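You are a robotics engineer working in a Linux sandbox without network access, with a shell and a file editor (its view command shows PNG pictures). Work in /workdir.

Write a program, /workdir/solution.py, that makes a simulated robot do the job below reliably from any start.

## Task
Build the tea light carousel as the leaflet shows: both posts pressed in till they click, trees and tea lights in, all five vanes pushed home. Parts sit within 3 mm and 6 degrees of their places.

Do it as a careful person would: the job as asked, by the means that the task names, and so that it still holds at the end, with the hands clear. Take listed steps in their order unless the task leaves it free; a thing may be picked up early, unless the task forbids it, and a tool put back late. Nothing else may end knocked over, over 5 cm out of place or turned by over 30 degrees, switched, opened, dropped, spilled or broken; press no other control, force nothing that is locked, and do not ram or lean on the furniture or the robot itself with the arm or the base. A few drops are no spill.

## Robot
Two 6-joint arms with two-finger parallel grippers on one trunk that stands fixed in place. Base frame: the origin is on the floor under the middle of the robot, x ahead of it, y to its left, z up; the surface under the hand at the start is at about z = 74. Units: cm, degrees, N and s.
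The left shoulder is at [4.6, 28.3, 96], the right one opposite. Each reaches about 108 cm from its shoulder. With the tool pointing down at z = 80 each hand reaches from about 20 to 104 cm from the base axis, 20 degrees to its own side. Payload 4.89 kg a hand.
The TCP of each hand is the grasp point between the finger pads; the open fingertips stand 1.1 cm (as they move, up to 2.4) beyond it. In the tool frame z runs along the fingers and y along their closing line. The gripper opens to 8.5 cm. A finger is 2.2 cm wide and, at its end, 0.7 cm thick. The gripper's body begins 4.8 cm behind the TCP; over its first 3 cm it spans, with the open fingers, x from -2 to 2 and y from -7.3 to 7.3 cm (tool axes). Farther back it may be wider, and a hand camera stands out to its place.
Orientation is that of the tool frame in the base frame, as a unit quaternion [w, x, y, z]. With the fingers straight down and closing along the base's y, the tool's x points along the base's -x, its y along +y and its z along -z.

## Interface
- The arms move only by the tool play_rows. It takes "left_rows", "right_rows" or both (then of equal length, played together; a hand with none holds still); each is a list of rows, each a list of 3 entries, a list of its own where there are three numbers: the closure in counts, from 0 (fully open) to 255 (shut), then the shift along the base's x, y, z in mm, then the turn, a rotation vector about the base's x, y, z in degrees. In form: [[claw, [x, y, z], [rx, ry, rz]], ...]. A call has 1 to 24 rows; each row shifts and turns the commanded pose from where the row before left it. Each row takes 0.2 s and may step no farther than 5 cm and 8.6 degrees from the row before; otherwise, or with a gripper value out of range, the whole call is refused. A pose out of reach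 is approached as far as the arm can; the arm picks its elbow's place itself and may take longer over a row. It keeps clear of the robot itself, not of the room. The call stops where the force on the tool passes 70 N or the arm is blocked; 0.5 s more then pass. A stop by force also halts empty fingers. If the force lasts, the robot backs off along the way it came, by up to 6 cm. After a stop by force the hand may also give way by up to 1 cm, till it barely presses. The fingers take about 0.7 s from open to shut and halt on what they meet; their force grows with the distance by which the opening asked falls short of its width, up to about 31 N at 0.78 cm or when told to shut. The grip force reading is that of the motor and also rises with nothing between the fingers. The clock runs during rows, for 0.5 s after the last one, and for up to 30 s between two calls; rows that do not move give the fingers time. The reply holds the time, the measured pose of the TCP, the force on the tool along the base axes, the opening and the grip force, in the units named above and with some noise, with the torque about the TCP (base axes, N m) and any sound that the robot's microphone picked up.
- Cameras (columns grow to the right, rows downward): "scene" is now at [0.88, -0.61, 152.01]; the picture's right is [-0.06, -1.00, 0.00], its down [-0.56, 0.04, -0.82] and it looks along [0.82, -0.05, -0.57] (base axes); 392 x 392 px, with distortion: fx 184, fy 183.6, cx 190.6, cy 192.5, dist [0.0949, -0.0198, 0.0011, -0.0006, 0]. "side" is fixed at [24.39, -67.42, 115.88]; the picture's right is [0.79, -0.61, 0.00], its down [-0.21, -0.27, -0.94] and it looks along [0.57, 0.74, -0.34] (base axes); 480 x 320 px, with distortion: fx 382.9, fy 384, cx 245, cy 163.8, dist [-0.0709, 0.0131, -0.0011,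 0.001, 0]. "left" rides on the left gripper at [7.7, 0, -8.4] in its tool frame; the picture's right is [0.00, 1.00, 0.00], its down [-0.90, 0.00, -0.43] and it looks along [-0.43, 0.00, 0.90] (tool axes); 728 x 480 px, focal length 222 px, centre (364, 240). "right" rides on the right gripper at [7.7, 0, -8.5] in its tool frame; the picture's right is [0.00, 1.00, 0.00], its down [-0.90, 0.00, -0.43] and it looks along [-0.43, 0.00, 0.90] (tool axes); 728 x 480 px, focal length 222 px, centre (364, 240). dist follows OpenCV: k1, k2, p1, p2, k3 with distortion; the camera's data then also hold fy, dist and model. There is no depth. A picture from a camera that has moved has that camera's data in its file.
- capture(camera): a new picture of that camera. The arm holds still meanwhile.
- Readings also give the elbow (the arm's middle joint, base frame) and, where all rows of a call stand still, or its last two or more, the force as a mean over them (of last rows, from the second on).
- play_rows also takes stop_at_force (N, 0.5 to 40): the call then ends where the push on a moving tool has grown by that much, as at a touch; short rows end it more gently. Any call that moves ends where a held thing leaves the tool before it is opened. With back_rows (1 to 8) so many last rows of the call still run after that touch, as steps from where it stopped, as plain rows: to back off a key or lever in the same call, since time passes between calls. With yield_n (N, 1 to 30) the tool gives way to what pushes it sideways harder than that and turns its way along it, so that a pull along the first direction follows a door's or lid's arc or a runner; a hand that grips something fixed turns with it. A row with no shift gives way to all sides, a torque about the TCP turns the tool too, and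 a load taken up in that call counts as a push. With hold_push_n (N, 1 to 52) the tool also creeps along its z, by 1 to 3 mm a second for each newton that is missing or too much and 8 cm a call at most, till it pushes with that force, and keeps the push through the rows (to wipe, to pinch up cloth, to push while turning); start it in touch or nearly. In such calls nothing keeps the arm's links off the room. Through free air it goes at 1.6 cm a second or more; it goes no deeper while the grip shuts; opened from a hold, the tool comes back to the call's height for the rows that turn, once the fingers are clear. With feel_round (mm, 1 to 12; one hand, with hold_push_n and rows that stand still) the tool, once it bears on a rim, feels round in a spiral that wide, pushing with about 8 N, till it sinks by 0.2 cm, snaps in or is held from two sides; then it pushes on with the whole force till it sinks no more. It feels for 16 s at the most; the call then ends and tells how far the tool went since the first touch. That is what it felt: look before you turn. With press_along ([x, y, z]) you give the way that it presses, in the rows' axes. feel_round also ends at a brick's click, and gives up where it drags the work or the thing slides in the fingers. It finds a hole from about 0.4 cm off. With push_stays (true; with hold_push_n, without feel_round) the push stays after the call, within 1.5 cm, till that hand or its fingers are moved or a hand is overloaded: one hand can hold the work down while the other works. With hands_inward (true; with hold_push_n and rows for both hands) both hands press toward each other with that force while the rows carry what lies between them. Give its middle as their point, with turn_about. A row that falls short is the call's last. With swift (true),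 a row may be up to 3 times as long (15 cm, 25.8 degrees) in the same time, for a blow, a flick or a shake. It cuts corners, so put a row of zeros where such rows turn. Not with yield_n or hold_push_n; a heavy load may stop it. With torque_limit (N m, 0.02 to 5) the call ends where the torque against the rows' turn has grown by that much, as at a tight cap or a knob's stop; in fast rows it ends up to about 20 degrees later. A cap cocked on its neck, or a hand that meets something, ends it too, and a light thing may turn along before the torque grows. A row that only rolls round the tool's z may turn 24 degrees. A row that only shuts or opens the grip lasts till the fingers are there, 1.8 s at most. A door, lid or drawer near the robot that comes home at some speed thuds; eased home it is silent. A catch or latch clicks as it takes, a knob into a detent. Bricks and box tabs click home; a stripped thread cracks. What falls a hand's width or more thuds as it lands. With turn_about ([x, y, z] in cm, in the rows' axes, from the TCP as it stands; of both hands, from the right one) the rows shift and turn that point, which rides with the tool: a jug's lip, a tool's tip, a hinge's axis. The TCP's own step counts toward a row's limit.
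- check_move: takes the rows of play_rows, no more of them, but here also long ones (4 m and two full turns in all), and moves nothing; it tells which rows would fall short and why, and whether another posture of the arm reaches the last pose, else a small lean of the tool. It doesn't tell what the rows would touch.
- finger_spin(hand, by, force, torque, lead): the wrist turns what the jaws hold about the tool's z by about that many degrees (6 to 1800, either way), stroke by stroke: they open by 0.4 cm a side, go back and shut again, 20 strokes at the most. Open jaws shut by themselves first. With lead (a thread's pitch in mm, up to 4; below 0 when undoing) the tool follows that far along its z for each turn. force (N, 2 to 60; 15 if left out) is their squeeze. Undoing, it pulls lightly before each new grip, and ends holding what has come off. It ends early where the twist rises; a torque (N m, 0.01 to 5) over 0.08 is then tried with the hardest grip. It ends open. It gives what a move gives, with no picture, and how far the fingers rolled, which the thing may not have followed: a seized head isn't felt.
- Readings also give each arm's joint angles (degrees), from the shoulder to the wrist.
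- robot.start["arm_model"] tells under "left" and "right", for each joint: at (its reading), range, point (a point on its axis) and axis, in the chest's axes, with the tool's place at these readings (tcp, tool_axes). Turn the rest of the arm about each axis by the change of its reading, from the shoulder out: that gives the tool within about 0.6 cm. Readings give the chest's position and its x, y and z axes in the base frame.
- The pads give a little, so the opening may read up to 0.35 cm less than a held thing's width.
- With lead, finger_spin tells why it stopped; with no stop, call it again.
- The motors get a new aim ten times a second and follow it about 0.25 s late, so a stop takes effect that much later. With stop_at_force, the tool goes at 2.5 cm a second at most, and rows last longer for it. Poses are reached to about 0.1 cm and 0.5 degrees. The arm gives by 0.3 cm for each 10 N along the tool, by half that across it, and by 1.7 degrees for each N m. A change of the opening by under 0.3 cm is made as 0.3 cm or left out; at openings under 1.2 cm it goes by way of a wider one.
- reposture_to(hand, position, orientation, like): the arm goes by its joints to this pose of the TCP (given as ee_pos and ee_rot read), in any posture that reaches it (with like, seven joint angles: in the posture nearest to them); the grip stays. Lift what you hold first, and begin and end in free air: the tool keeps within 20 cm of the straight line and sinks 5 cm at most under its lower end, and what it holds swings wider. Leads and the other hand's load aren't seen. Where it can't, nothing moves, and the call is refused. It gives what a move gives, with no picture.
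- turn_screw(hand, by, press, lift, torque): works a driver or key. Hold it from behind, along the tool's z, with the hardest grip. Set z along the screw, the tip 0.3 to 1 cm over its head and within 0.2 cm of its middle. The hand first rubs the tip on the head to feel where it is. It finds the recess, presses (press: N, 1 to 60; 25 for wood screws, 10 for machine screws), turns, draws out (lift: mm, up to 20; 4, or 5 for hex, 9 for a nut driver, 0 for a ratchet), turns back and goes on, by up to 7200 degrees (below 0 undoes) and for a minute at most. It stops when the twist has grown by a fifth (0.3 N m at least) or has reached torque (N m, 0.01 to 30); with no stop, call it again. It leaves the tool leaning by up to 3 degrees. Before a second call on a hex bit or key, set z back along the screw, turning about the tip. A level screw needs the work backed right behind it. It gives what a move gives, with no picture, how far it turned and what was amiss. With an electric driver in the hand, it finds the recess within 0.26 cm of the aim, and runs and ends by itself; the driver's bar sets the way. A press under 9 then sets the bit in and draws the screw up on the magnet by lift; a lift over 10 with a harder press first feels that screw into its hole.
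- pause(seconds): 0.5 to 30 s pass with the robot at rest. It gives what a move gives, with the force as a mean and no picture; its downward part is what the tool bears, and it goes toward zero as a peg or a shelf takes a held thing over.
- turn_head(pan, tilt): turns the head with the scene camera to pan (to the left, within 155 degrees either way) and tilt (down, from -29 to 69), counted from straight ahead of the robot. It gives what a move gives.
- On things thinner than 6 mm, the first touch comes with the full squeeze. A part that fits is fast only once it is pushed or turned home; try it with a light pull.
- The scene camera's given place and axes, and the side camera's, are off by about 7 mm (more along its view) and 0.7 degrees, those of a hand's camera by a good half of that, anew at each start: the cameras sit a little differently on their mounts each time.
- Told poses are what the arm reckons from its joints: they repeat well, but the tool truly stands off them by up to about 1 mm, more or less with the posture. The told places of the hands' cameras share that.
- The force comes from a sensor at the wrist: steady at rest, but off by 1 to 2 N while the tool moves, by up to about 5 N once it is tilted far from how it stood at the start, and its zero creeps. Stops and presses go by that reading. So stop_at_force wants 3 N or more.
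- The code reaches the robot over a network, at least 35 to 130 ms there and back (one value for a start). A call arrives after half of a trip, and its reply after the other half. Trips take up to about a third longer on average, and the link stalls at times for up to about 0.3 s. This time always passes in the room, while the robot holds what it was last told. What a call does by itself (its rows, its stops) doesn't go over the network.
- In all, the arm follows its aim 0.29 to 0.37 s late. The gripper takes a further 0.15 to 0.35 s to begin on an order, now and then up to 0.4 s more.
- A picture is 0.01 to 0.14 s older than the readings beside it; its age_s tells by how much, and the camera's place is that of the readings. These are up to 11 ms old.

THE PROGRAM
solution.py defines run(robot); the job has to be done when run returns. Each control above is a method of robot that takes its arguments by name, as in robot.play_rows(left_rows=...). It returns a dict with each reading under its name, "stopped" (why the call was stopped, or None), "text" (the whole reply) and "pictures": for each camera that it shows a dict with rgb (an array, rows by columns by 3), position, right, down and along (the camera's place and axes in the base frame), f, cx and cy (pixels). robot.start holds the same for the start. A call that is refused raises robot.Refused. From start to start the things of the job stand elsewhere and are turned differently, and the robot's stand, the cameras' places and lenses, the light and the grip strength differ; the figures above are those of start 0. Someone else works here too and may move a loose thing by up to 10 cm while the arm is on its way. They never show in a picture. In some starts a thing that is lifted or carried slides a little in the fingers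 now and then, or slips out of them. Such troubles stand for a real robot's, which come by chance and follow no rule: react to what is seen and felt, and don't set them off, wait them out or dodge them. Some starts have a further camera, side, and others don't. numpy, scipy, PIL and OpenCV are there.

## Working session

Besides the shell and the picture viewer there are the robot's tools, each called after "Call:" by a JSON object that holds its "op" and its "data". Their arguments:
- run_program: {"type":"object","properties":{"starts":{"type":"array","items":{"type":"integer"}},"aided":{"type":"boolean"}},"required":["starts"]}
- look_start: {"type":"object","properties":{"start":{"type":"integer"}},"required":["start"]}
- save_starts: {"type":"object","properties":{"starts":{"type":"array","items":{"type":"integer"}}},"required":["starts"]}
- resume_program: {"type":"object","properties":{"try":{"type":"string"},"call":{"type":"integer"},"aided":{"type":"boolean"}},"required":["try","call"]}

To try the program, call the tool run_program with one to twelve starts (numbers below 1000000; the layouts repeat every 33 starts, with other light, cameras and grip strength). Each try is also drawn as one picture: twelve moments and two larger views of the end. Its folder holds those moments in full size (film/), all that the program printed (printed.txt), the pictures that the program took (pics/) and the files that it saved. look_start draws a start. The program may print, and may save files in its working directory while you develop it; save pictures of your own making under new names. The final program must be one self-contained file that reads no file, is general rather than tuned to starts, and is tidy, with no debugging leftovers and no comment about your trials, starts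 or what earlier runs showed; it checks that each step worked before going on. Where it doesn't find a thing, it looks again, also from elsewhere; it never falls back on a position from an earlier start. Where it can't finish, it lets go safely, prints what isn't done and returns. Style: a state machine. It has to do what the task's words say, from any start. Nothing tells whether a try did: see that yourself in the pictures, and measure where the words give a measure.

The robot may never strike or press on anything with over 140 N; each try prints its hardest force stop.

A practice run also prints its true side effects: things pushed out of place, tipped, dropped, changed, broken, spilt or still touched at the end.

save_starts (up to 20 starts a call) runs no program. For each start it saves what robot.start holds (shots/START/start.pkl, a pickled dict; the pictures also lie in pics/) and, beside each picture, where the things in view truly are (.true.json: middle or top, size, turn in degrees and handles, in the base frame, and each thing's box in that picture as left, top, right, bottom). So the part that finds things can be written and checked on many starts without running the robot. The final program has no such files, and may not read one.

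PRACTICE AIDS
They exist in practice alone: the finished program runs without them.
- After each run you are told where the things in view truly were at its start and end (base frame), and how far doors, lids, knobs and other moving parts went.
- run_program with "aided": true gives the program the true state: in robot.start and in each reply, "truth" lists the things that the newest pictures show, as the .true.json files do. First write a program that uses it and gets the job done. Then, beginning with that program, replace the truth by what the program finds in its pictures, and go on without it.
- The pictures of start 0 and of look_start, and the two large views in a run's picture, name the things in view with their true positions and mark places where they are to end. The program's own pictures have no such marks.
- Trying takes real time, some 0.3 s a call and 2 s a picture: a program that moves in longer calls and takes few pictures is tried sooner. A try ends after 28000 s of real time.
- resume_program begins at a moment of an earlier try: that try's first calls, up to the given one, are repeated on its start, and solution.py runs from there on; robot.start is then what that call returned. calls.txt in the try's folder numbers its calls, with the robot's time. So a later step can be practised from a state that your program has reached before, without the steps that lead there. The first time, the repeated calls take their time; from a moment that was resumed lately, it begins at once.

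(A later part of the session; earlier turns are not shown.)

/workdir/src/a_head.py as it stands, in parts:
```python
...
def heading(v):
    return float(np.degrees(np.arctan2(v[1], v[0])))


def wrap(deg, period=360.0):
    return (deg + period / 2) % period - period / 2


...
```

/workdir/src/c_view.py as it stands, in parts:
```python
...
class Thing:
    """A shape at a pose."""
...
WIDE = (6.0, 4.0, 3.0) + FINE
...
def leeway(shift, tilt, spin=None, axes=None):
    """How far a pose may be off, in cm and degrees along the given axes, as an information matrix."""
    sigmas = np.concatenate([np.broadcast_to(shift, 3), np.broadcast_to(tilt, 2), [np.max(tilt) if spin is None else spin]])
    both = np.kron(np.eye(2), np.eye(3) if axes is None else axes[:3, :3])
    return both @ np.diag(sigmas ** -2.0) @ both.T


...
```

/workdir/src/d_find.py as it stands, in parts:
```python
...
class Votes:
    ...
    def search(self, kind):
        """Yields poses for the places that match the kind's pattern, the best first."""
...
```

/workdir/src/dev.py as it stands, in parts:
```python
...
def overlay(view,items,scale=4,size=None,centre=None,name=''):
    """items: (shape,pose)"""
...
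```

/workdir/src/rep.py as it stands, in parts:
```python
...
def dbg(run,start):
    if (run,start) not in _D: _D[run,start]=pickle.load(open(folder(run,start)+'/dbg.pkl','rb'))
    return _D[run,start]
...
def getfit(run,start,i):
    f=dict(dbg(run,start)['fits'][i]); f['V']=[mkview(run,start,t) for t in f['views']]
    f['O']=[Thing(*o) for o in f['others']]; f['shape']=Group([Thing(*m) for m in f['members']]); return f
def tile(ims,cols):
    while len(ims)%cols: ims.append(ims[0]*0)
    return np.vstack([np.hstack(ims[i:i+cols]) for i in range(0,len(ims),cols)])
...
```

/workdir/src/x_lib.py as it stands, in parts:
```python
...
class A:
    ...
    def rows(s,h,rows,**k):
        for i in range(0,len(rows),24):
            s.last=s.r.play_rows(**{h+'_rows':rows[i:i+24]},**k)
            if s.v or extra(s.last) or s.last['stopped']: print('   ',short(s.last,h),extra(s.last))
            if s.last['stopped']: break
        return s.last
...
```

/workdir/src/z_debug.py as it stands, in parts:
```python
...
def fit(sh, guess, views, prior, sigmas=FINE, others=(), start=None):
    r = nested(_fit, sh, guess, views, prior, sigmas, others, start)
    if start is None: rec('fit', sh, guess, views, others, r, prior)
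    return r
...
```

```bash
cd /workdir/src; cat > t_tab.py <<'EOF'
import re,sys,numpy as np
np.set_printoptions(suppress=True,precision=2,linewidth=200)
def nums(s): return np.array([float(x) for x in re.findall(r'-?\d+\.?\d*',s)])
for start in sys.argv[2:]:
  L=open('/workdir/runs/%03d_start%s/log.txt'%(int(sys.argv[1]),start)).read().split('\n'); print('START',start)
  st=None;rows=[];n0=None;ev=''
  for l in L:
    m=re.match(r'#(\d+) (\w+)',l)
    if m:
        st=m[2]
        if st=='FIND_SLOT': rows=[];n0=m[1];ev=''
        if st=='EASE_IN': k=len(rows)
        if st in('TURN_HUB','WITHDRAW') and n0:
            R=np.array(rows) if rows else np.zeros((1,6)); c=np.flatnonzero(R[:,3]>1.2); c0=c[0] if len(c) else -1
            f=lambda r:'d%.2f z%.2f s%.2f'%tuple(r[:3])
            print('  #%s v%s h%s | n%d press%d max%.1f | 1st %s | end %s F(%.1f %.1f %.1f) %s%s'%(n0,est,bear,len(R),len(c),R[:,3].max(),f(R[c0]),f(R[-1]),*R[-1,3:],st[:4],ev)); n0=None
    if 'thud' in l: ev+=' THUD'
    m=re.search(r'f\d+ (fit|best) (\S+) v\S+ s(\S+) \[(.*?)\] t(\S+) y(\S+) d.*true \[(.*?)\] t(\S+) y(\S+)',l)
    if m and st=='ALIGN':
        dy=(float(m[6])-float(m[9])+36)%72-36
        s='%s t%s/%s dy%.0f'%(m[3],m[5],m[8],dy)
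        if m[1]=='fit': est=s; bear=''
        else: bear=s
    if l.startswith('    T#'): rows.append(nums(l)[1:])
EOF
python3 t_tab.py 52 19 28 27 30 52; grep -n "ALIGN: \|SETBACK" ../runs/052_start19/log.txt ../runs/052_start28/log.txt | head
```

```text
START 19
  #374 v0.77 t29.8/29 dy1 h0.49 t1.0/0 dy0 | n7 press1 max2.1 | 1st d0.58 z-0.01 s0.05 | end d0.58 z-0.01 s0.05 F(2.1 -0.7 -0.0) WITH
  #413 v0.79 t29.6/30 dy0 h0.46 t1.4/2 dy0 | n14 press1 max2.0 | 1st d1.43 z0.06 s-0.08 | end d1.43 z0.06 s-0.08 F(2.0 0.4 0.6) TURN
  #458 v0.68 t34.4/33 dy0 h0.63 t4.8/4 dy0 | n6 press1 max2.5 | 1st d0.46 z0.07 s-0.06 | end d0.46 z0.07 s-0.06 F(2.5 -0.8 0.2) WITH
  #468 v0.69 t34.4/33 dy0 h0.62 t4.7/3 dy0 | n20 press6 max2.7 | 1st d0.40 z0.61 s-0.13 | end d1.44 z0.25 s0.05 F(2.5 0.3 0.3) TURN
  #523 v0.73 t34.7/35 dy0 h0.63 t5.5/6 dy0 | n15 press1 max2.2 | 1st d1.49 z0.03 s-0.14 | end d1.49 z0.03 s-0.14 F(2.2 0.2 0.8) TURN
  #570 v0.71 t32.6/33 dy1 h0.64 t5.6/6 dy0 | n5 press1 max2.0 | 1st d0.28 z0.00 s0.01 | end d0.28 z0.00 s0.01 F(2.0 0.6 0.0) WITH
  #579 v0.71 t32.6/33 dy1 h0.54 t5.6/6 dy-1 | n26 press13 max3.7 | 1st d0.07 z0.68 s-0.02 | end d1.34 z0.03 s-0.05 F(2.5 -0.4 0.9) TURN
  #639 v0.73 t30.1/29 dy0 h0.57 t4.3/5 dy0 | n14 press1 max2.3 | 1st d1.45 z0.04 s-0.02 | end d1.45 z0.04 s-0.02 F(2.3 -0.3 -0.3) TURN
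START 28
  #401 v0.77 t30.7/29 dy1 h0.56 t0.7/0 dy0 | n5 press1 max2.0 | 1st d0.26 z0.07 s0.00 | end d0.26 z0.07 s0.00 F(2.0 -0.6 -0.3) WITH
  #410 v0.78 t30.3/29 dy1 h0.56 t0.7/1 dy1 | n22 press8 max3.0 | 1st d0.06 z0.67 s-0.07 | end d1.49 z0.21 s-0.15 F(3.0 0.0 0.2) TURN
  #467 v0.69 t35.4/36 dy1 h0.66 t5.4/5 dy1 | n12 press1 max1.6 | 1st d1.14 z0.08 s-0.11 | end d1.14 z0.08 s-0.11 F(1.6 0.3 0.9) TURN
  #509 v0.69 t34.1/33 dy0 h0.69 t4.3/5 dy1 | n5 press1 max2.0 | 1st d0.33 z0.02 s-0.09 | end d0.33 z0.02 s-0.09 F(2.0 -0.6 -0.2) WITH
  #518 v0.70 t34.0/33 dy0 h0.66 t4.3/5 dy1 | n19 press8 max2.4 | 1st d0.08 z0.64 s-0.10 | end d1.07 z0.29 s-0.06 F(1.3 0.0 -0.2) TURN
  #571 v0.68 t31.1/30 dy-1 h0.66 t5.8/6 dy0 | n13 press1 max1.5 | 1st d1.29 z0.07 s-0.05 | end d1.29 z0.07 s-0.05 F(1.5 0.1 -0.1) TURN
  #615 v0.75 t29.9/29 dy0 h0.59 t5.7/6 dy0 | n14 press1 max2.3 | 1st d1.39 z0.11 s-0.08 | end d1.39 z0.11 s-0.08 F(2.3 0.4 -0.3) TURN
START 27
  #367 v0.76 t30.4/30 dy0 h0.58 t0.6/0 dy0 | n17 press1 max2.5 | 1st d1.82 z0.06 s-0.05 | end d1.82 z0.06 s-0.05 F(2.5 0.2 0.7) TURN
  #418 v0.68 t34.6/33 dy0 h0.72 t4.8/5 dy1 | n16 press0 max1.2 | 1st d1.68 z0.05 s-0.11 | end d1.68 z0.05 s-0.11 F(1.2 0.7 0.7) TURN
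  #467 v0.70 t33.8/32 dy1 h0.74 t4.8/5 dy1 | n17 press2 max2.3 | 1st d1.74 z0.05 s0.00 | end d1.74 z0.09 s0.01 F(2.3 0.5 0.4) TURN
  #515 v0.68 t32.7/32 dy0 h0.71 t5.5/6 dy0 | n14 press1 max2.2 | 1st d1.55 z0.09 s-0.04 | end d1.55 z0.09 s-0.04 F(2.2 0.1 -0.0) TURN
  #562 v0.72 t30.5/29 dy0 h0.58 t5.2/6 dy0 | n14 press1 max2.5 | 1st d1.47 z0.06 s-0.07 | end d1.47 z0.06 s-0.07 F(2.5 0.7 -0.1) TURN
START 30
  #372 v0.83 t31.1/32 dy0 h0.51 t1.2/0 dy1 | n16 press1 max1.5 | 1st d1.69 z0.02 s-0.03 | end d1.69 z0.02 s-0.03 F(1.5 0.6 0.6) TURN
  #421 v0.76 t34.8/37 dy1 h0.72 t4.6/4 dy2 | n14 press1 max1.6 | 1st d1.50 z0.01 s-0.11 | end d1.50 z0.01 s-0.11 F(1.6 0.5 0.3) TURN
  #468 v0.76 t34.2/34 dy0 h0.69 t5.2/5 dy1 | n14 press1 max2.8 | 1st d1.53 z0.01 s-0.04 | end d1.53 z0.01 s-0.04 F(2.8 -0.0 0.2) TURN
  #515 v0.76 t33.0/32 dy0 h0.69 t5.7/6 dy1 | n4 press1 max2.4 | 1st d0.18 z0.08 s-0.02 | end d0.18 z0.08 s-0.02 F(2.4 0.5 0.0) WITH
  #523 v0.76 t32.5/32 dy0 h0.69 t5.7/6 dy1 | n25 press20 max3.4 | 1st d0.11 z0.69 s-0.08 | end d0.13 z-0.53 s-0.13 F(2.2 -0.4 0.8) WITH
  #552 v0.81 t33.5/33 dy0 h0.53 t5.7/5 dy2 | n26 press11 max2.3 | 1st d0.11 z0.42 s0.13 | end d1.41 z-0.01 s0.10 F(2.1 0.2 1.0) TURN
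  #614 v0.77 t29.7/30 dy0 h0.67 t5.1/5 dy0 | n4 press1 max1.6 | 1st d0.17 z0.08 s-0.02 | end d0.17 z0.08 s-0.02 F(1.6 -0.7 0.3) WITH
  #622 v0.77 t29.4/29 dy1 h0.71 t5.1/5 dy-1 | n32 press15 max3.4 | 1st d0.18 z0.65 s-0.14 | end d1.70 z0.11 s-0.10 F(3.4 -0.2 0.5) TURN THUD
  #783 v0.85 t28.0/152 dy0 h0.70 t5.1/5 dy0 | n16 press1 max2.6 | 1st d1.73 z0.00 s-0.12 | end d1.73 z0.00 s-0.12 F(2.6 -0.0 -0.1) TURN
START 52
  #379 v0.77 t30.9/32 dy0 h0.67 t0.8/0 dy1 | n17 press1 max2.2 | 1st d1.82 z0.06 s0.07 | end d1.82 z0.06 s0.07 F(2.2 -0.6 0.2) TURN
  #428 v0.80 t34.0/35 dy0 h0.73 t4.0/4 dy1 | n16 press1 max2.1 | 1st d1.72 z0.04 s-0.03 | end d1.72 z0.04 s-0.03 F(2.1 0.3 0.8) TURN
  #476 v0.79 t34.0/35 dy0 h0.74 t4.7/5 dy1 | n15 press1 max1.8 | 1st d1.67 z0.08 s-0.02 | end d1.67 z0.08 s-0.02 F(1.8 -0.2 -0.5) TURN
  #524 v0.80 t32.5/33 dy0 h0.71 t5.8/6 dy0 | n14 press1 max1.3 | 1st d1.43 z0.11 s0.04 | end d1.43 z0.11 s0.04 F(1.3 -0.3 -0.3) TURN
  #570 v0.79 t29.2/31 dy1 h0.68 t5.6/6 dy0 | n4 press1 max1.5 | 1st d0.24 z0.06 s-0.03 | end d0.24 z0.06 s-0.03 F(1.5 0.2 0.5) WITH
  #578 v0.80 t28.9/31 dy0 h0.68 t5.6/6 dy-3 | n27 press20 max3.0 | 1st d0.17 z0.69 s-0.10 | end d0.21 z-0.40 s-0.08 F(2.2 -0.2 0.6) WITH
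  #609 v0.82 t30.2/32 dy0 h0.67 t5.5/4 dy-2 | n24 press13 max3.5 | 1st d0.12 z0.47 s0.10 | end d1.09 z-0.11 s0.11 F(1.5 -0.3 0.2) TURN
../runs/052_start19/log.txt:320:  !!! SETBACK in ALIGN 1
../runs/052_start19/log.txt:332:  !!! SETBACK in RELEASE 2
```

```bash
cd /workdir/src; cat t_g2.py; cat rep.py | head -30; grep -n "^def leeway" -A16 c_view.py; grep -n "^def fit" -A42 c_view.py | head -90
```

```text
from rep import *
ims=[]
for i in map(int,sys.argv[3:]):
    f=getfit(int(sys.argv[1]),int(sys.argv[2]),i)
    for v in f['V']: ims.append(overlay(v,[(f['shape'],f['pose'])],scale=3.3,size=(330,700),name='f%d'%i))
cv2.imwrite('/workdir/v/o.png',tile(ims,4))
exec(open('/workdir/src/dev.py').read())
def folder(run,start): return '/workdir/runs/%03d_start%d'%(run,start)
_D={}
def dbg(run,start):
    if (run,start) not in _D: _D[run,start]=pickle.load(open(folder(run,start)+'/dbg.pkl','rb'))
    return _D[run,start]
def mkview(run,start,t):
    n,hand,tool,mount,width,f,centre,cast=t
    fs=glob.glob(folder(run,start)+'/v%03d.png'%n)
    v=View.__new__(View); v.eye=Eye(); v.eye.mount=mount; v.eye.cast=cast; v.tool,v.width,v.f,v.centre=tool,width,f,centre
    v.rgb=cv2.imread(fs[0])[:,:,::-1].astype(np.float32); v.n=n; return v
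def getfit(run,start,i):
    f=dict(dbg(run,start)['fits'][i]); f['V']=[mkview(run,start,t) for t in f['views']]
    f['O']=[Thing(*o) for o in f['others']]; f['shape']=Group([Thing(*m) for m in f['members']]); return f
def tile(ims,cols):
    while len(ims)%cols: ims.append(ims[0]*0)
    return np.vstack([np.hstack(ims[i:i+cols]) for i in range(0,len(ims),cols)])
def show(run,start,ids,out='/workdir/v/o.png',size=(420,340),cols=3,scale=None):
    ims=[]
    for i in ids:
        f=getfit(run,start,i)
        for v in f['V']: ims.append(overlay(v,[(f['shape'],f['pose'])],scale=scale,size=size,name='f%d v%d'%(i,v.n)))
    cv2.imwrite(out,tile(ims,min(cols,len(ims))))
if __name__=='__main__' and len(sys.argv)>3 and sys.argv[0].endswith('rep.py'): show(int(sys.argv[1]),int(sys.argv[2]),list(map(int,sys.argv[3:])))
def survey_at(run,start,lo,hi):
    D=dbg(run,start); T={t[0]:t for f in D['fits'] for t in f['views'] if lo<=t[0]<=hi}
    return [mkview(run,start,T[n]) for n in sorted(T)]
def room_at(run,start,call):
    D=dbg(run,start); d=D['snaps'][call]; r=Room(); r.table,r.table_edge,b,r.clutter_corner=d['room']; r.board=Thing('board',b); r.clutter=D['clutter'].astype(np.float32); r.parts=[Thing(*p) for p in d['parts']]; return r
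217:def leeway(shift, tilt, spin=None, axes=None):
218-    """How far a pose may be off, in cm and degrees along the given axes, as an information matrix."""
219-    sigmas = np.concatenate([np.broadcast_to(shift, 3), np.broadcast_to(tilt, 2), [np.max(tilt) if spin is None else spin]])
220-    both = np.kron(np.eye(2), np.eye(3) if axes is None else axes[:3, :3])
221-    return both @ np.diag(sigmas ** -2.0) @ both.T
222-
223-
224-def equations(match, pose, sigma):
225-    """Weighted pixel gaps, and their slopes by the pose and by the camera's mount."""
226-    gaps, weights, local, slope = match.residuals(pose, sigma)
227-    root = np.sqrt(weights) / max(PIXEL_NOISE, sigma)
228-    world = slope @ match.view.pose[:3, :3].T
229-    by_pose = np.hstack([world, np.radians(np.cross(match.points @ pose[:3, :3].T, world))])
230-    by_mount = -np.hstack([slope, np.radians(np.cross(local, slope))])
231-    return gaps * root, by_pose * root[:, None], by_mount * root[:, None]
232-
233-
234:def fit(shape, guess, views, prior, sigmas=FINE, others=(), start=None):
235-    """The pose near guess at which the shape's edges best meet those in the views, and the share that does."""
236-    pose = guess if start is None else start
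237-    if shape.is_round:    # its turn about its own axis cannot be seen
238-        prior = prior + leeway(np.inf, np.inf, 0.1, guess)
239-    for sigma in sigmas:
240-        matches = [m for m in (Match(shape, pose, view, 2.5 * sigma + 1, others) for view in views) if m.count]
241-        if not matches:
242-            return pose, 0.0
243-        for _ in range(3):
244-            off = np.concatenate([guess[:3, 3] - pose[:3, 3], turn_of(guess[:3, :3] @ pose[:3, :3].T)])
245-            normal, pull = prior.copy(), prior @ off
246-            for match in matches:
247-                gaps, slopes, _ = equations(match, pose, sigma)
248-                normal += slopes.T @ slopes
249-                pull += slopes.T @ gaps
250-            pose = nudged(pose, np.linalg.solve(normal, pull))
251-    weights = np.concatenate([match.residuals(pose, 0.7)[1] for match in matches])
252-    return pose, float(weights.sum() / max(len(weights), 25))
253-
254-
255:def fit_mount(eye, things, views):
256-    """Finds the camera's mount, together with the poses of level things, from views with different turns."""
257-    first, guesses = eye.mount.copy(), [thing.pose for thing in things]
258-    size = 6 * (len(things) + 1)
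259-    for sigma in (7.0, 5.0, 4.0, 3.0, 2.0, 1.5, 1.0, 0.8):
260-        matches = [(i, Match(thing.shape, thing.pose, view, 2.5 * sigma + 1)) for i, thing in enumerate(things) for view in views]
261-        for _ in range(3):
262-            normal, pull = np.zeros((size, size)), np.zeros(size)
263-            back = inverse(eye.mount) @ first
264-            offs = [np.concatenate([back[:3, 3], turn_of(back[:3, :3])])]
265-            offs += [np.concatenate([g[:3, 3] - t.pose[:3, 3], turn_of(g[:3, :3] @ t.pose[:3, :3].T)]) for g, t in zip(guesses, things)]
266-            for k, off in enumerate(offs):
267-                prior = leeway(1.0, 0.03, 3.0) if k else leeway(0.6, 0.6)
268-                normal[6 * k:6 * k + 6, 6 * k:6 * k + 6] = prior
269-                pull[6 * k:6 * k + 6] = prior @ off
270-            for i, match in matches:
271-                if match.count:
272-                    gaps, by_pose, by_mount = equations(match, things[i].pose, sigma)
273-                    slopes = np.zeros((len(gaps), size))
274-                    slopes[:, :6], slopes[:, 6 * i + 6:6 * i + 12] = by_mount, by_pose
275-                    normal += slopes.T @ slopes
276-                    pull += slopes.T @ gaps
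277-            step = np.linalg.solve(normal, pull).reshape(-1, 6)
278-            eye.mount = eye.mount @ frame(turn(step[0, 3:]), step[0, :3])
279-            for thing, change in zip(things, step[1:]):
280-                thing.pose = nudged(thing.pose, change)
281-    return min(np.mean(match.residuals(things[0].pose, 0.7)[1]) if match.count else 0.0 for i, match in matches if i == 0)
282-
```

```bash
cd /workdir/src; cat > t_yaw.py <<'EOF'
from rep import *
np.set_printoptions(suppress=True,precision=2,linewidth=220)
for run,start in [(52,30),(52,52),(52,19),(52,28),(51,19),(51,28)]:
    D=dbg(run,start); print(run,start); last=None
    for i,f in enumerate(D['fits']):
        if f['state']=='ALIGN' and f['members'][0][0]=='hub' and f['tag']=='best':
            F=getfit(run,start,i); t=[t for t in f['truth'] if t['name'].endswith('hub')][0]
            again = last is not None and np.allclose(last,f['guess']); last=f['guess']
            out=[]
            for shift,tilt,spin in((0.03,0.15,0.5),(0.1,0.15,0.5),(0.1,0.15,3.0),(0.1,1.5,3.0)):
                p,s=fit(F['shape'],f['guess'],F['V'],leeway((shift,shift,0.008),tilt,spin),WIDE[2:],F['O'])
                m=Thing('hub',p); e=m.middle-t['centre']
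                out.append('s%.2f dy%4.1f e%s'%(s,wrap(heading(p[:3,0])-t['yaw'],72),e[:2]))
            print(' ',i,'again' if again else '     ',' | '.join(out))
EOF
python3 t_yaw.py
```

```text
52 30
  134       s0.51 dy 1.0 e[-0.11  0.02] | s0.53 dy 1.0 e[-0.12  0.02] | s0.53 dy 1.3 e[-0.12  0.02] | s0.56 dy 1.0 e[-0.11  0.02]
  148       s0.72 dy 1.6 e[-0.1   0.05] | s0.72 dy 1.6 e[-0.11  0.05] | s0.71 dy 1.5 e[-0.11  0.04] | s0.72 dy 1.6 e[-0.1   0.05]
  162       s0.69 dy 0.9 e[-0.13  0.01] | s0.68 dy 0.9 e[-0.14  0.01] | s0.69 dy-0.8 e[-0.14  0.01] | s0.69 dy 0.6 e[-0.13  0.02]
  176       s0.69 dy 0.6 e[-0.17  0.06] | s0.70 dy 0.6 e[-0.17  0.06] | s0.70 dy 0.1 e[-0.17  0.05] | s0.69 dy 0.5 e[-0.17  0.06]
  178 again s0.68 dy 0.7 e[-0.06  0.1 ] | s0.69 dy 0.7 e[-0.06  0.1 ] | s0.69 dy 2.6 e[-0.07  0.1 ] | s0.72 dy 1.0 e[-0.08  0.09]
  180 again s0.52 dy 1.7 e[-0.07  0.12] | s0.53 dy 1.7 e[-0.08  0.12] | s0.55 dy 4.6 e[-0.08  0.12] | s0.71 dy 2.2 e[-0.09  0.11]
  207       s0.67 dy 0.5 e[-0.06  0.05] | s0.67 dy 0.5 e[-0.06  0.05] | s0.67 dy-0.3 e[-0.06  0.05] | s0.69 dy 0.3 e[-0.06  0.06]
  209 again s0.70 dy-1.5 e[-0.05  0.05] | s0.71 dy-1.5 e[-0.06  0.05] | s0.71 dy-1.5 e[-0.07  0.05] | s0.71 dy-1.5 e[-0.07  0.05]
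  287       s0.70 dy-0.3 e[ 0.06 -0.07] | s0.70 dy-0.3 e[ 0.06 -0.07] | s0.71 dy-2.0 e[ 0.06 -0.07] | s0.72 dy-0.8 e[ 0.06 -0.08]
52 52
  137       s0.67 dy 1.2 e[-0.11  0.1 ] | s0.67 dy 1.2 e[-0.11  0.1 ] | s0.67 dy 1.2 e[-0.11  0.1 ] | s0.68 dy 1.2 e[-0.1   0.11]
  151       s0.73 dy 0.7 e[-0.07  0.12] | s0.73 dy 0.7 e[-0.08  0.12] | s0.72 dy 1.1 e[-0.08  0.12] | s0.73 dy 0.7 e[-0.07  0.12]
  165       s0.74 dy 1.1 e[-0.02  0.05] | s0.74 dy 1.1 e[-0.02  0.04] | s0.74 dy 0.9 e[-0.02  0.04] | s0.74 dy 1.1 e[-0.02  0.05]
  179       s0.71 dy-0.1 e[-0.02  0.02] | s0.71 dy-0.1 e[-0.02  0.02] | s0.71 dy-0.5 e[-0.02  0.02] | s0.71 dy-0.2 e[-0.02  0.02]
  193       s0.68 dy 0.1 e[-0.06  0.05] | s0.68 dy 0.1 e[-0.05  0.05] | s0.69 dy-1.7 e[-0.05  0.05] | s0.69 dy-0.2 e[-0.04  0.06]
  195 again s0.68 dy-2.9 e[-0.07  0.05] | s0.68 dy-2.9 e[-0.08  0.04] | s0.68 dy-3.2 e[-0.08  0.04] | s0.68 dy-2.9 e[-0.07  0.05]
  197 again s0.66 dy-1.9 e[-0.07  0.05] | s0.67 dy-1.9 e[-0.09  0.05] | s0.67 dy-1.6 e[-0.09  0.05] | s0.70 dy-1.9 e[-0.09  0.05]
52 19
  134       s0.49 dy-0.3 e[ 0.04 -0.01] | s0.49 dy-0.3 e[ 0.04 -0.02] | s0.49 dy-0.3 e[ 0.04 -0.02] | s0.51 dy-0.3 e[ 0.05 -0.01]
  136 again s0.19 dy 3.7 e[-0.41 -0.32] | s0.22 dy 3.7 e[-0.42 -0.36] | s0.21 dy 3.7 e[-0.42 -0.36] | s0.23 dy 3.7 e[-0.42 -0.37]
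  145       s0.46 dy 0.4 e[0.01 0.  ] | s0.46 dy 0.4 e[0.01 0.  ] | s0.46 dy 0.6 e[0.01 0.  ] | s0.47 dy 0.5 e[0.01 0.02]
  159       s0.63 dy 0.1 e[0.06 0.06] | s0.63 dy 0.1 e[0.06 0.07] | s0.61 dy 0.5 e[0.06 0.07] | s0.64 dy 0.1 e[0.05 0.06]
  161 again s0.58 dy 0.1 e[ 0.05 -0.04] | s0.62 dy 0.1 e[ 0.05 -0.01] | s0.61 dy-0.6 e[ 0.04 -0.01] | s0.66 dy-0.1 e[0.04 0.  ]
  184       s0.63 dy-0.1 e[0.08 0.09] | s0.63 dy-0.1 e[0.07 0.09] | s0.63 dy-0.3 e[0.07 0.09] | s0.63 dy-0.1 e[0.07 0.09]
  198       s0.64 dy 0.5 e[0.09 0.08] | s0.64 dy 0.5 e[0.09 0.08] | s0.63 dy 1.9 e[0.09 0.08] | s0.65 dy 0.9 e[0.08 0.07]
  200 again s0.42 dy-0.6 e[ 0.07 -0.04] | s0.54 dy-0.5 e[0.08 0.01] | s0.56 dy 2.7 e[0.09 0.01] | s0.61 dy 0.3 e[ 0.07 -0.  ]
  227       s0.57 dy-0.1 e[ 0.09 -0.01] | s0.58 dy-0.1 e[ 0.09 -0.01] | s0.57 dy-0.1 e[ 0.09 -0.01] | s0.57 dy-0.1 e[ 0.09 -0.01]
52 28
  145       s0.56 dy 0.4 e[0.01 0.05] | s0.56 dy 0.4 e[0.01 0.05] | s0.56 dy 0.3 e[0.01 0.05] | s0.56 dy 0.4 e[0.   0.05]
  147 again s0.19 dy 1.4 e[ 0.01 -0.19] | s0.56 dy 1.4 e[0.01 0.02] | s0.55 dy 1.2 e[0.01 0.02] | s0.58 dy 1.3 e[0.   0.02]
  168       s0.66 dy 1.1 e[-0.06  0.12] | s0.66 dy 1.1 e[-0.06  0.12] | s0.66 dy 1.2 e[-0.06  0.12] | s0.68 dy 1.1 e[-0.07  0.12]
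  182       s0.69 dy 0.8 e[-0.05  0.08] | s0.68 dy 0.8 e[-0.05  0.07] | s0.68 dy 1.3 e[-0.04  0.07] | s0.68 dy 0.9 e[-0.06  0.07]
  184 again s0.20 dy 0.8 e[ 0.01 -0.11] | s0.66 dy 0.8 e[-0.08  0.14] | s0.65 dy-0.0 e[-0.08  0.14] | s0.68 dy 0.5 e[-0.09  0.14]
  209       s0.66 dy 0.5 e[0.02 0.15] | s0.66 dy 0.5 e[0.02 0.15] | s0.67 dy 0.6 e[0.02 0.15] | s0.68 dy 0.6 e[0.01 0.15]
  223       s0.59 dy-0.3 e[0.05 0.14] | s0.60 dy-0.3 e[0.05 0.14] | s0.60 dy-0.2 e[0.05 0.14] | s0.59 dy-0.2 e[0.05 0.14]
51 19
  135       s0.53 dy 0.6 e[0.07 0.05] | s0.54 dy 0.6 e[0.06 0.05] | s0.54 dy 0.8 e[0.06 0.06] | s0.55 dy 0.6 e[0.05 0.05]
  137 again s0.23 dy-1.4 e[ 0.21 -0.07] | s0.51 dy-1.4 e[0.12 0.03] | s0.51 dy-1.5 e[0.12 0.03] | s0.55 dy-1.4 e[0.09 0.02]
  139 again s0.22 dy-1.4 e[ 0.27 -0.1 ] | s0.45 dy-1.4 e[0.11 0.04] | s0.44 dy-1.1 e[0.14 0.04] | s0.44 dy-3.1 e[0.05 0.04]
  141 again s0.17 dy-2.4 e[ 0.27 -0.25] | s0.49 dy-2.4 e[ 0.09 -0.02] | s0.50 dy-2.5 e[ 0.09 -0.02] | s0.54 dy-2.4 e[ 0.04 -0.03]
  143 again s0.12 dy-2.4 e[ 0.3  -0.35] | s0.53 dy-2.4 e[ 0.08 -0.03] | s0.53 dy-2.5 e[ 0.08 -0.03] | s0.56 dy-2.5 e[ 0.06 -0.03]
  187       s0.68 dy-0.2 e[-0.01  0.05] | s0.68 dy-0.2 e[-0.01  0.04] | s0.67 dy 0.4 e[-0.01  0.04] | s0.68 dy-0.1 e[-0.01  0.04]
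  201       s0.55 dy 0.8 e[0.05 0.  ] | s0.55 dy 0.8 e[ 0.04 -0.  ] | s0.56 dy 1.4 e[ 0.04 -0.  ] | s0.58 dy 0.9 e[ 0.03 -0.01]
  203 again s0.31 dy-1.3 e[ 0.23 -0.02] | s0.54 dy-1.2 e[0.1  0.02] | s0.56 dy-0.7 e[0.1  0.02] | s0.56 dy-1.1 e[0.08 0.02]
  217       s0.55 dy 0.7 e[ 0.06 -0.02] | s0.55 dy 0.7 e[ 0.06 -0.02] | s0.57 dy 1.7 e[ 0.06 -0.02] | s0.56 dy 0.9 e[ 0.05 -0.02]
  219 again s0.45 dy-1.3 e[0.23 0.01] | s0.43 dy-1.3 e[ 0.12 -0.02] | s0.43 dy-0.8 e[ 0.12 -0.03] | s0.54 dy-0.6 e[ 0.11 -0.  ]
  221 again s0.35 dy-3.3 e[0.22 0.03] | s0.40 dy-3.3 e[ 0.09 -0.06] | s0.40 dy-2.8 e[ 0.09 -0.06] | s0.59 dy-2.4 e[ 0.09 -0.02]
  223 again s0.35 dy-2.3 e[0.22 0.04] | s0.41 dy-2.3 e[ 0.1  -0.03] | s0.42 dy-1.9 e[ 0.1  -0.02] | s0.57 dy-1.5 e[0.1  0.02]
  225 again s0.30 dy-3.3 e[0.22 0.02] | s0.45 dy-3.3 e[ 0.07 -0.01] | s0.43 dy-2.8 e[0.09 0.  ] | s0.57 dy-2.6 e[0.07 0.02]
  227 again s0.40 dy-7.3 e[0.18 0.04] | s0.50 dy-7.3 e[0.08 0.03] | s0.48 dy-6.3 e[0.08 0.03] | s0.64 dy-6.5 e[ 0.05 -0.04]
  229 again s0.31 dy-2.4 e[ 0.32 -0.02] | s0.46 dy-2.3 e[0.2  0.02] | s0.47 dy-1.2 e[0.2  0.02] | s0.58 dy-1.7 e[ 0.09 -0.  ]
51 28
  199       s0.57 dy 0.5 e[-0.01  0.1 ] | s0.57 dy 0.5 e[-0.01  0.1 ] | s0.57 dy 0.5 e[-0.01  0.1 ] | s0.57 dy 0.5 e[-0.02  0.1 ]
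  201 again s0.38 dy-0.5 e[ 0.04 -0.04] | s0.59 dy-0.5 e[0.02 0.02] | s0.59 dy-0.7 e[0.02 0.02] | s0.60 dy-0.6 e[0.01 0.02]
  215       s0.61 dy 0.6 e[0.   0.04] | s0.63 dy 0.6 e[0.02 0.04] | s0.63 dy 0.9 e[0.02 0.04] | s0.63 dy 0.6 e[0.   0.04]
  217 again s0.57 dy-0.5 e[-0.04  0.08] | s0.61 dy-0.4 e[-0.06  0.09] | s0.62 dy 0.2 e[-0.06  0.09] | s0.65 dy-0.2 e[-0.06  0.1 ]
  231       s0.74 dy 1.0 e[-0.1  0.1] | s0.73 dy 1.0 e[-0.09  0.1 ] | s0.72 dy 1.1 e[-0.09  0.1 ] | s0.73 dy 1.1 e[-0.1   0.09]
  233 again s0.69 dy-1.0 e[0.01 0.08] | s0.71 dy-1.0 e[-0.    0.09] | s0.71 dy-0.6 e[-0.    0.09] | s0.72 dy-0.8 e[-0.02  0.08]
  247       s0.71 dy 0.4 e[-0.05  0.08] | s0.71 dy 0.4 e[-0.05  0.09] | s0.71 dy 0.5 e[-0.05  0.08] | s0.71 dy 0.4 e[-0.05  0.08]
  261       s0.62 dy 0.2 e[0.01 0.1 ] | s0.62 dy 0.2 e[0.01 0.11] | s0.62 dy 0.1 e[0.01 0.11] | s0.63 dy 0.1 e[0.01 0.11]
  263 again s0.57 dy-2.8 e[0.09 0.13] | s0.60 dy-2.8 e[0.07 0.14] | s0.60 dy-2.7 e[0.07 0.14] | s0.62 dy-2.8 e[0.07 0.14]
  265 again s0.21 dy 1.2 e[0.28 0.27] | s0.53 dy 1.2 e[0.09 0.16] | s0.52 dy 1.6 e[0.09 0.17] | s0.57 dy 1.4 e[0.07 0.15]
  267 again s0.13 dy 2.2 e[0.19 0.37] | s0.49 dy 2.2 e[0.01 0.18] | s0.49 dy 2.6 e[0.01 0.17] | s0.59 dy 2.5 e[-0.01  0.13]
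```

```bash
cd /workdir/src; python3 - <<'EOF'
from rep import *
ims=[]
for run,start,i in [(52,30,178),(52,30,209),(52,52,195),(52,19,136),(52,19,134),(52,28,184)]:
    f=getfit(run,start,i)
    for v in f['V']: ims.append(overlay(v,[(f['shape'],f['pose'])],scale=2.6,size=(520,460),name='f%d'%i))
cv2.imwrite('/workdir/v/o.png',tile(ims,3))
EOF
```

```text
(no output)
```

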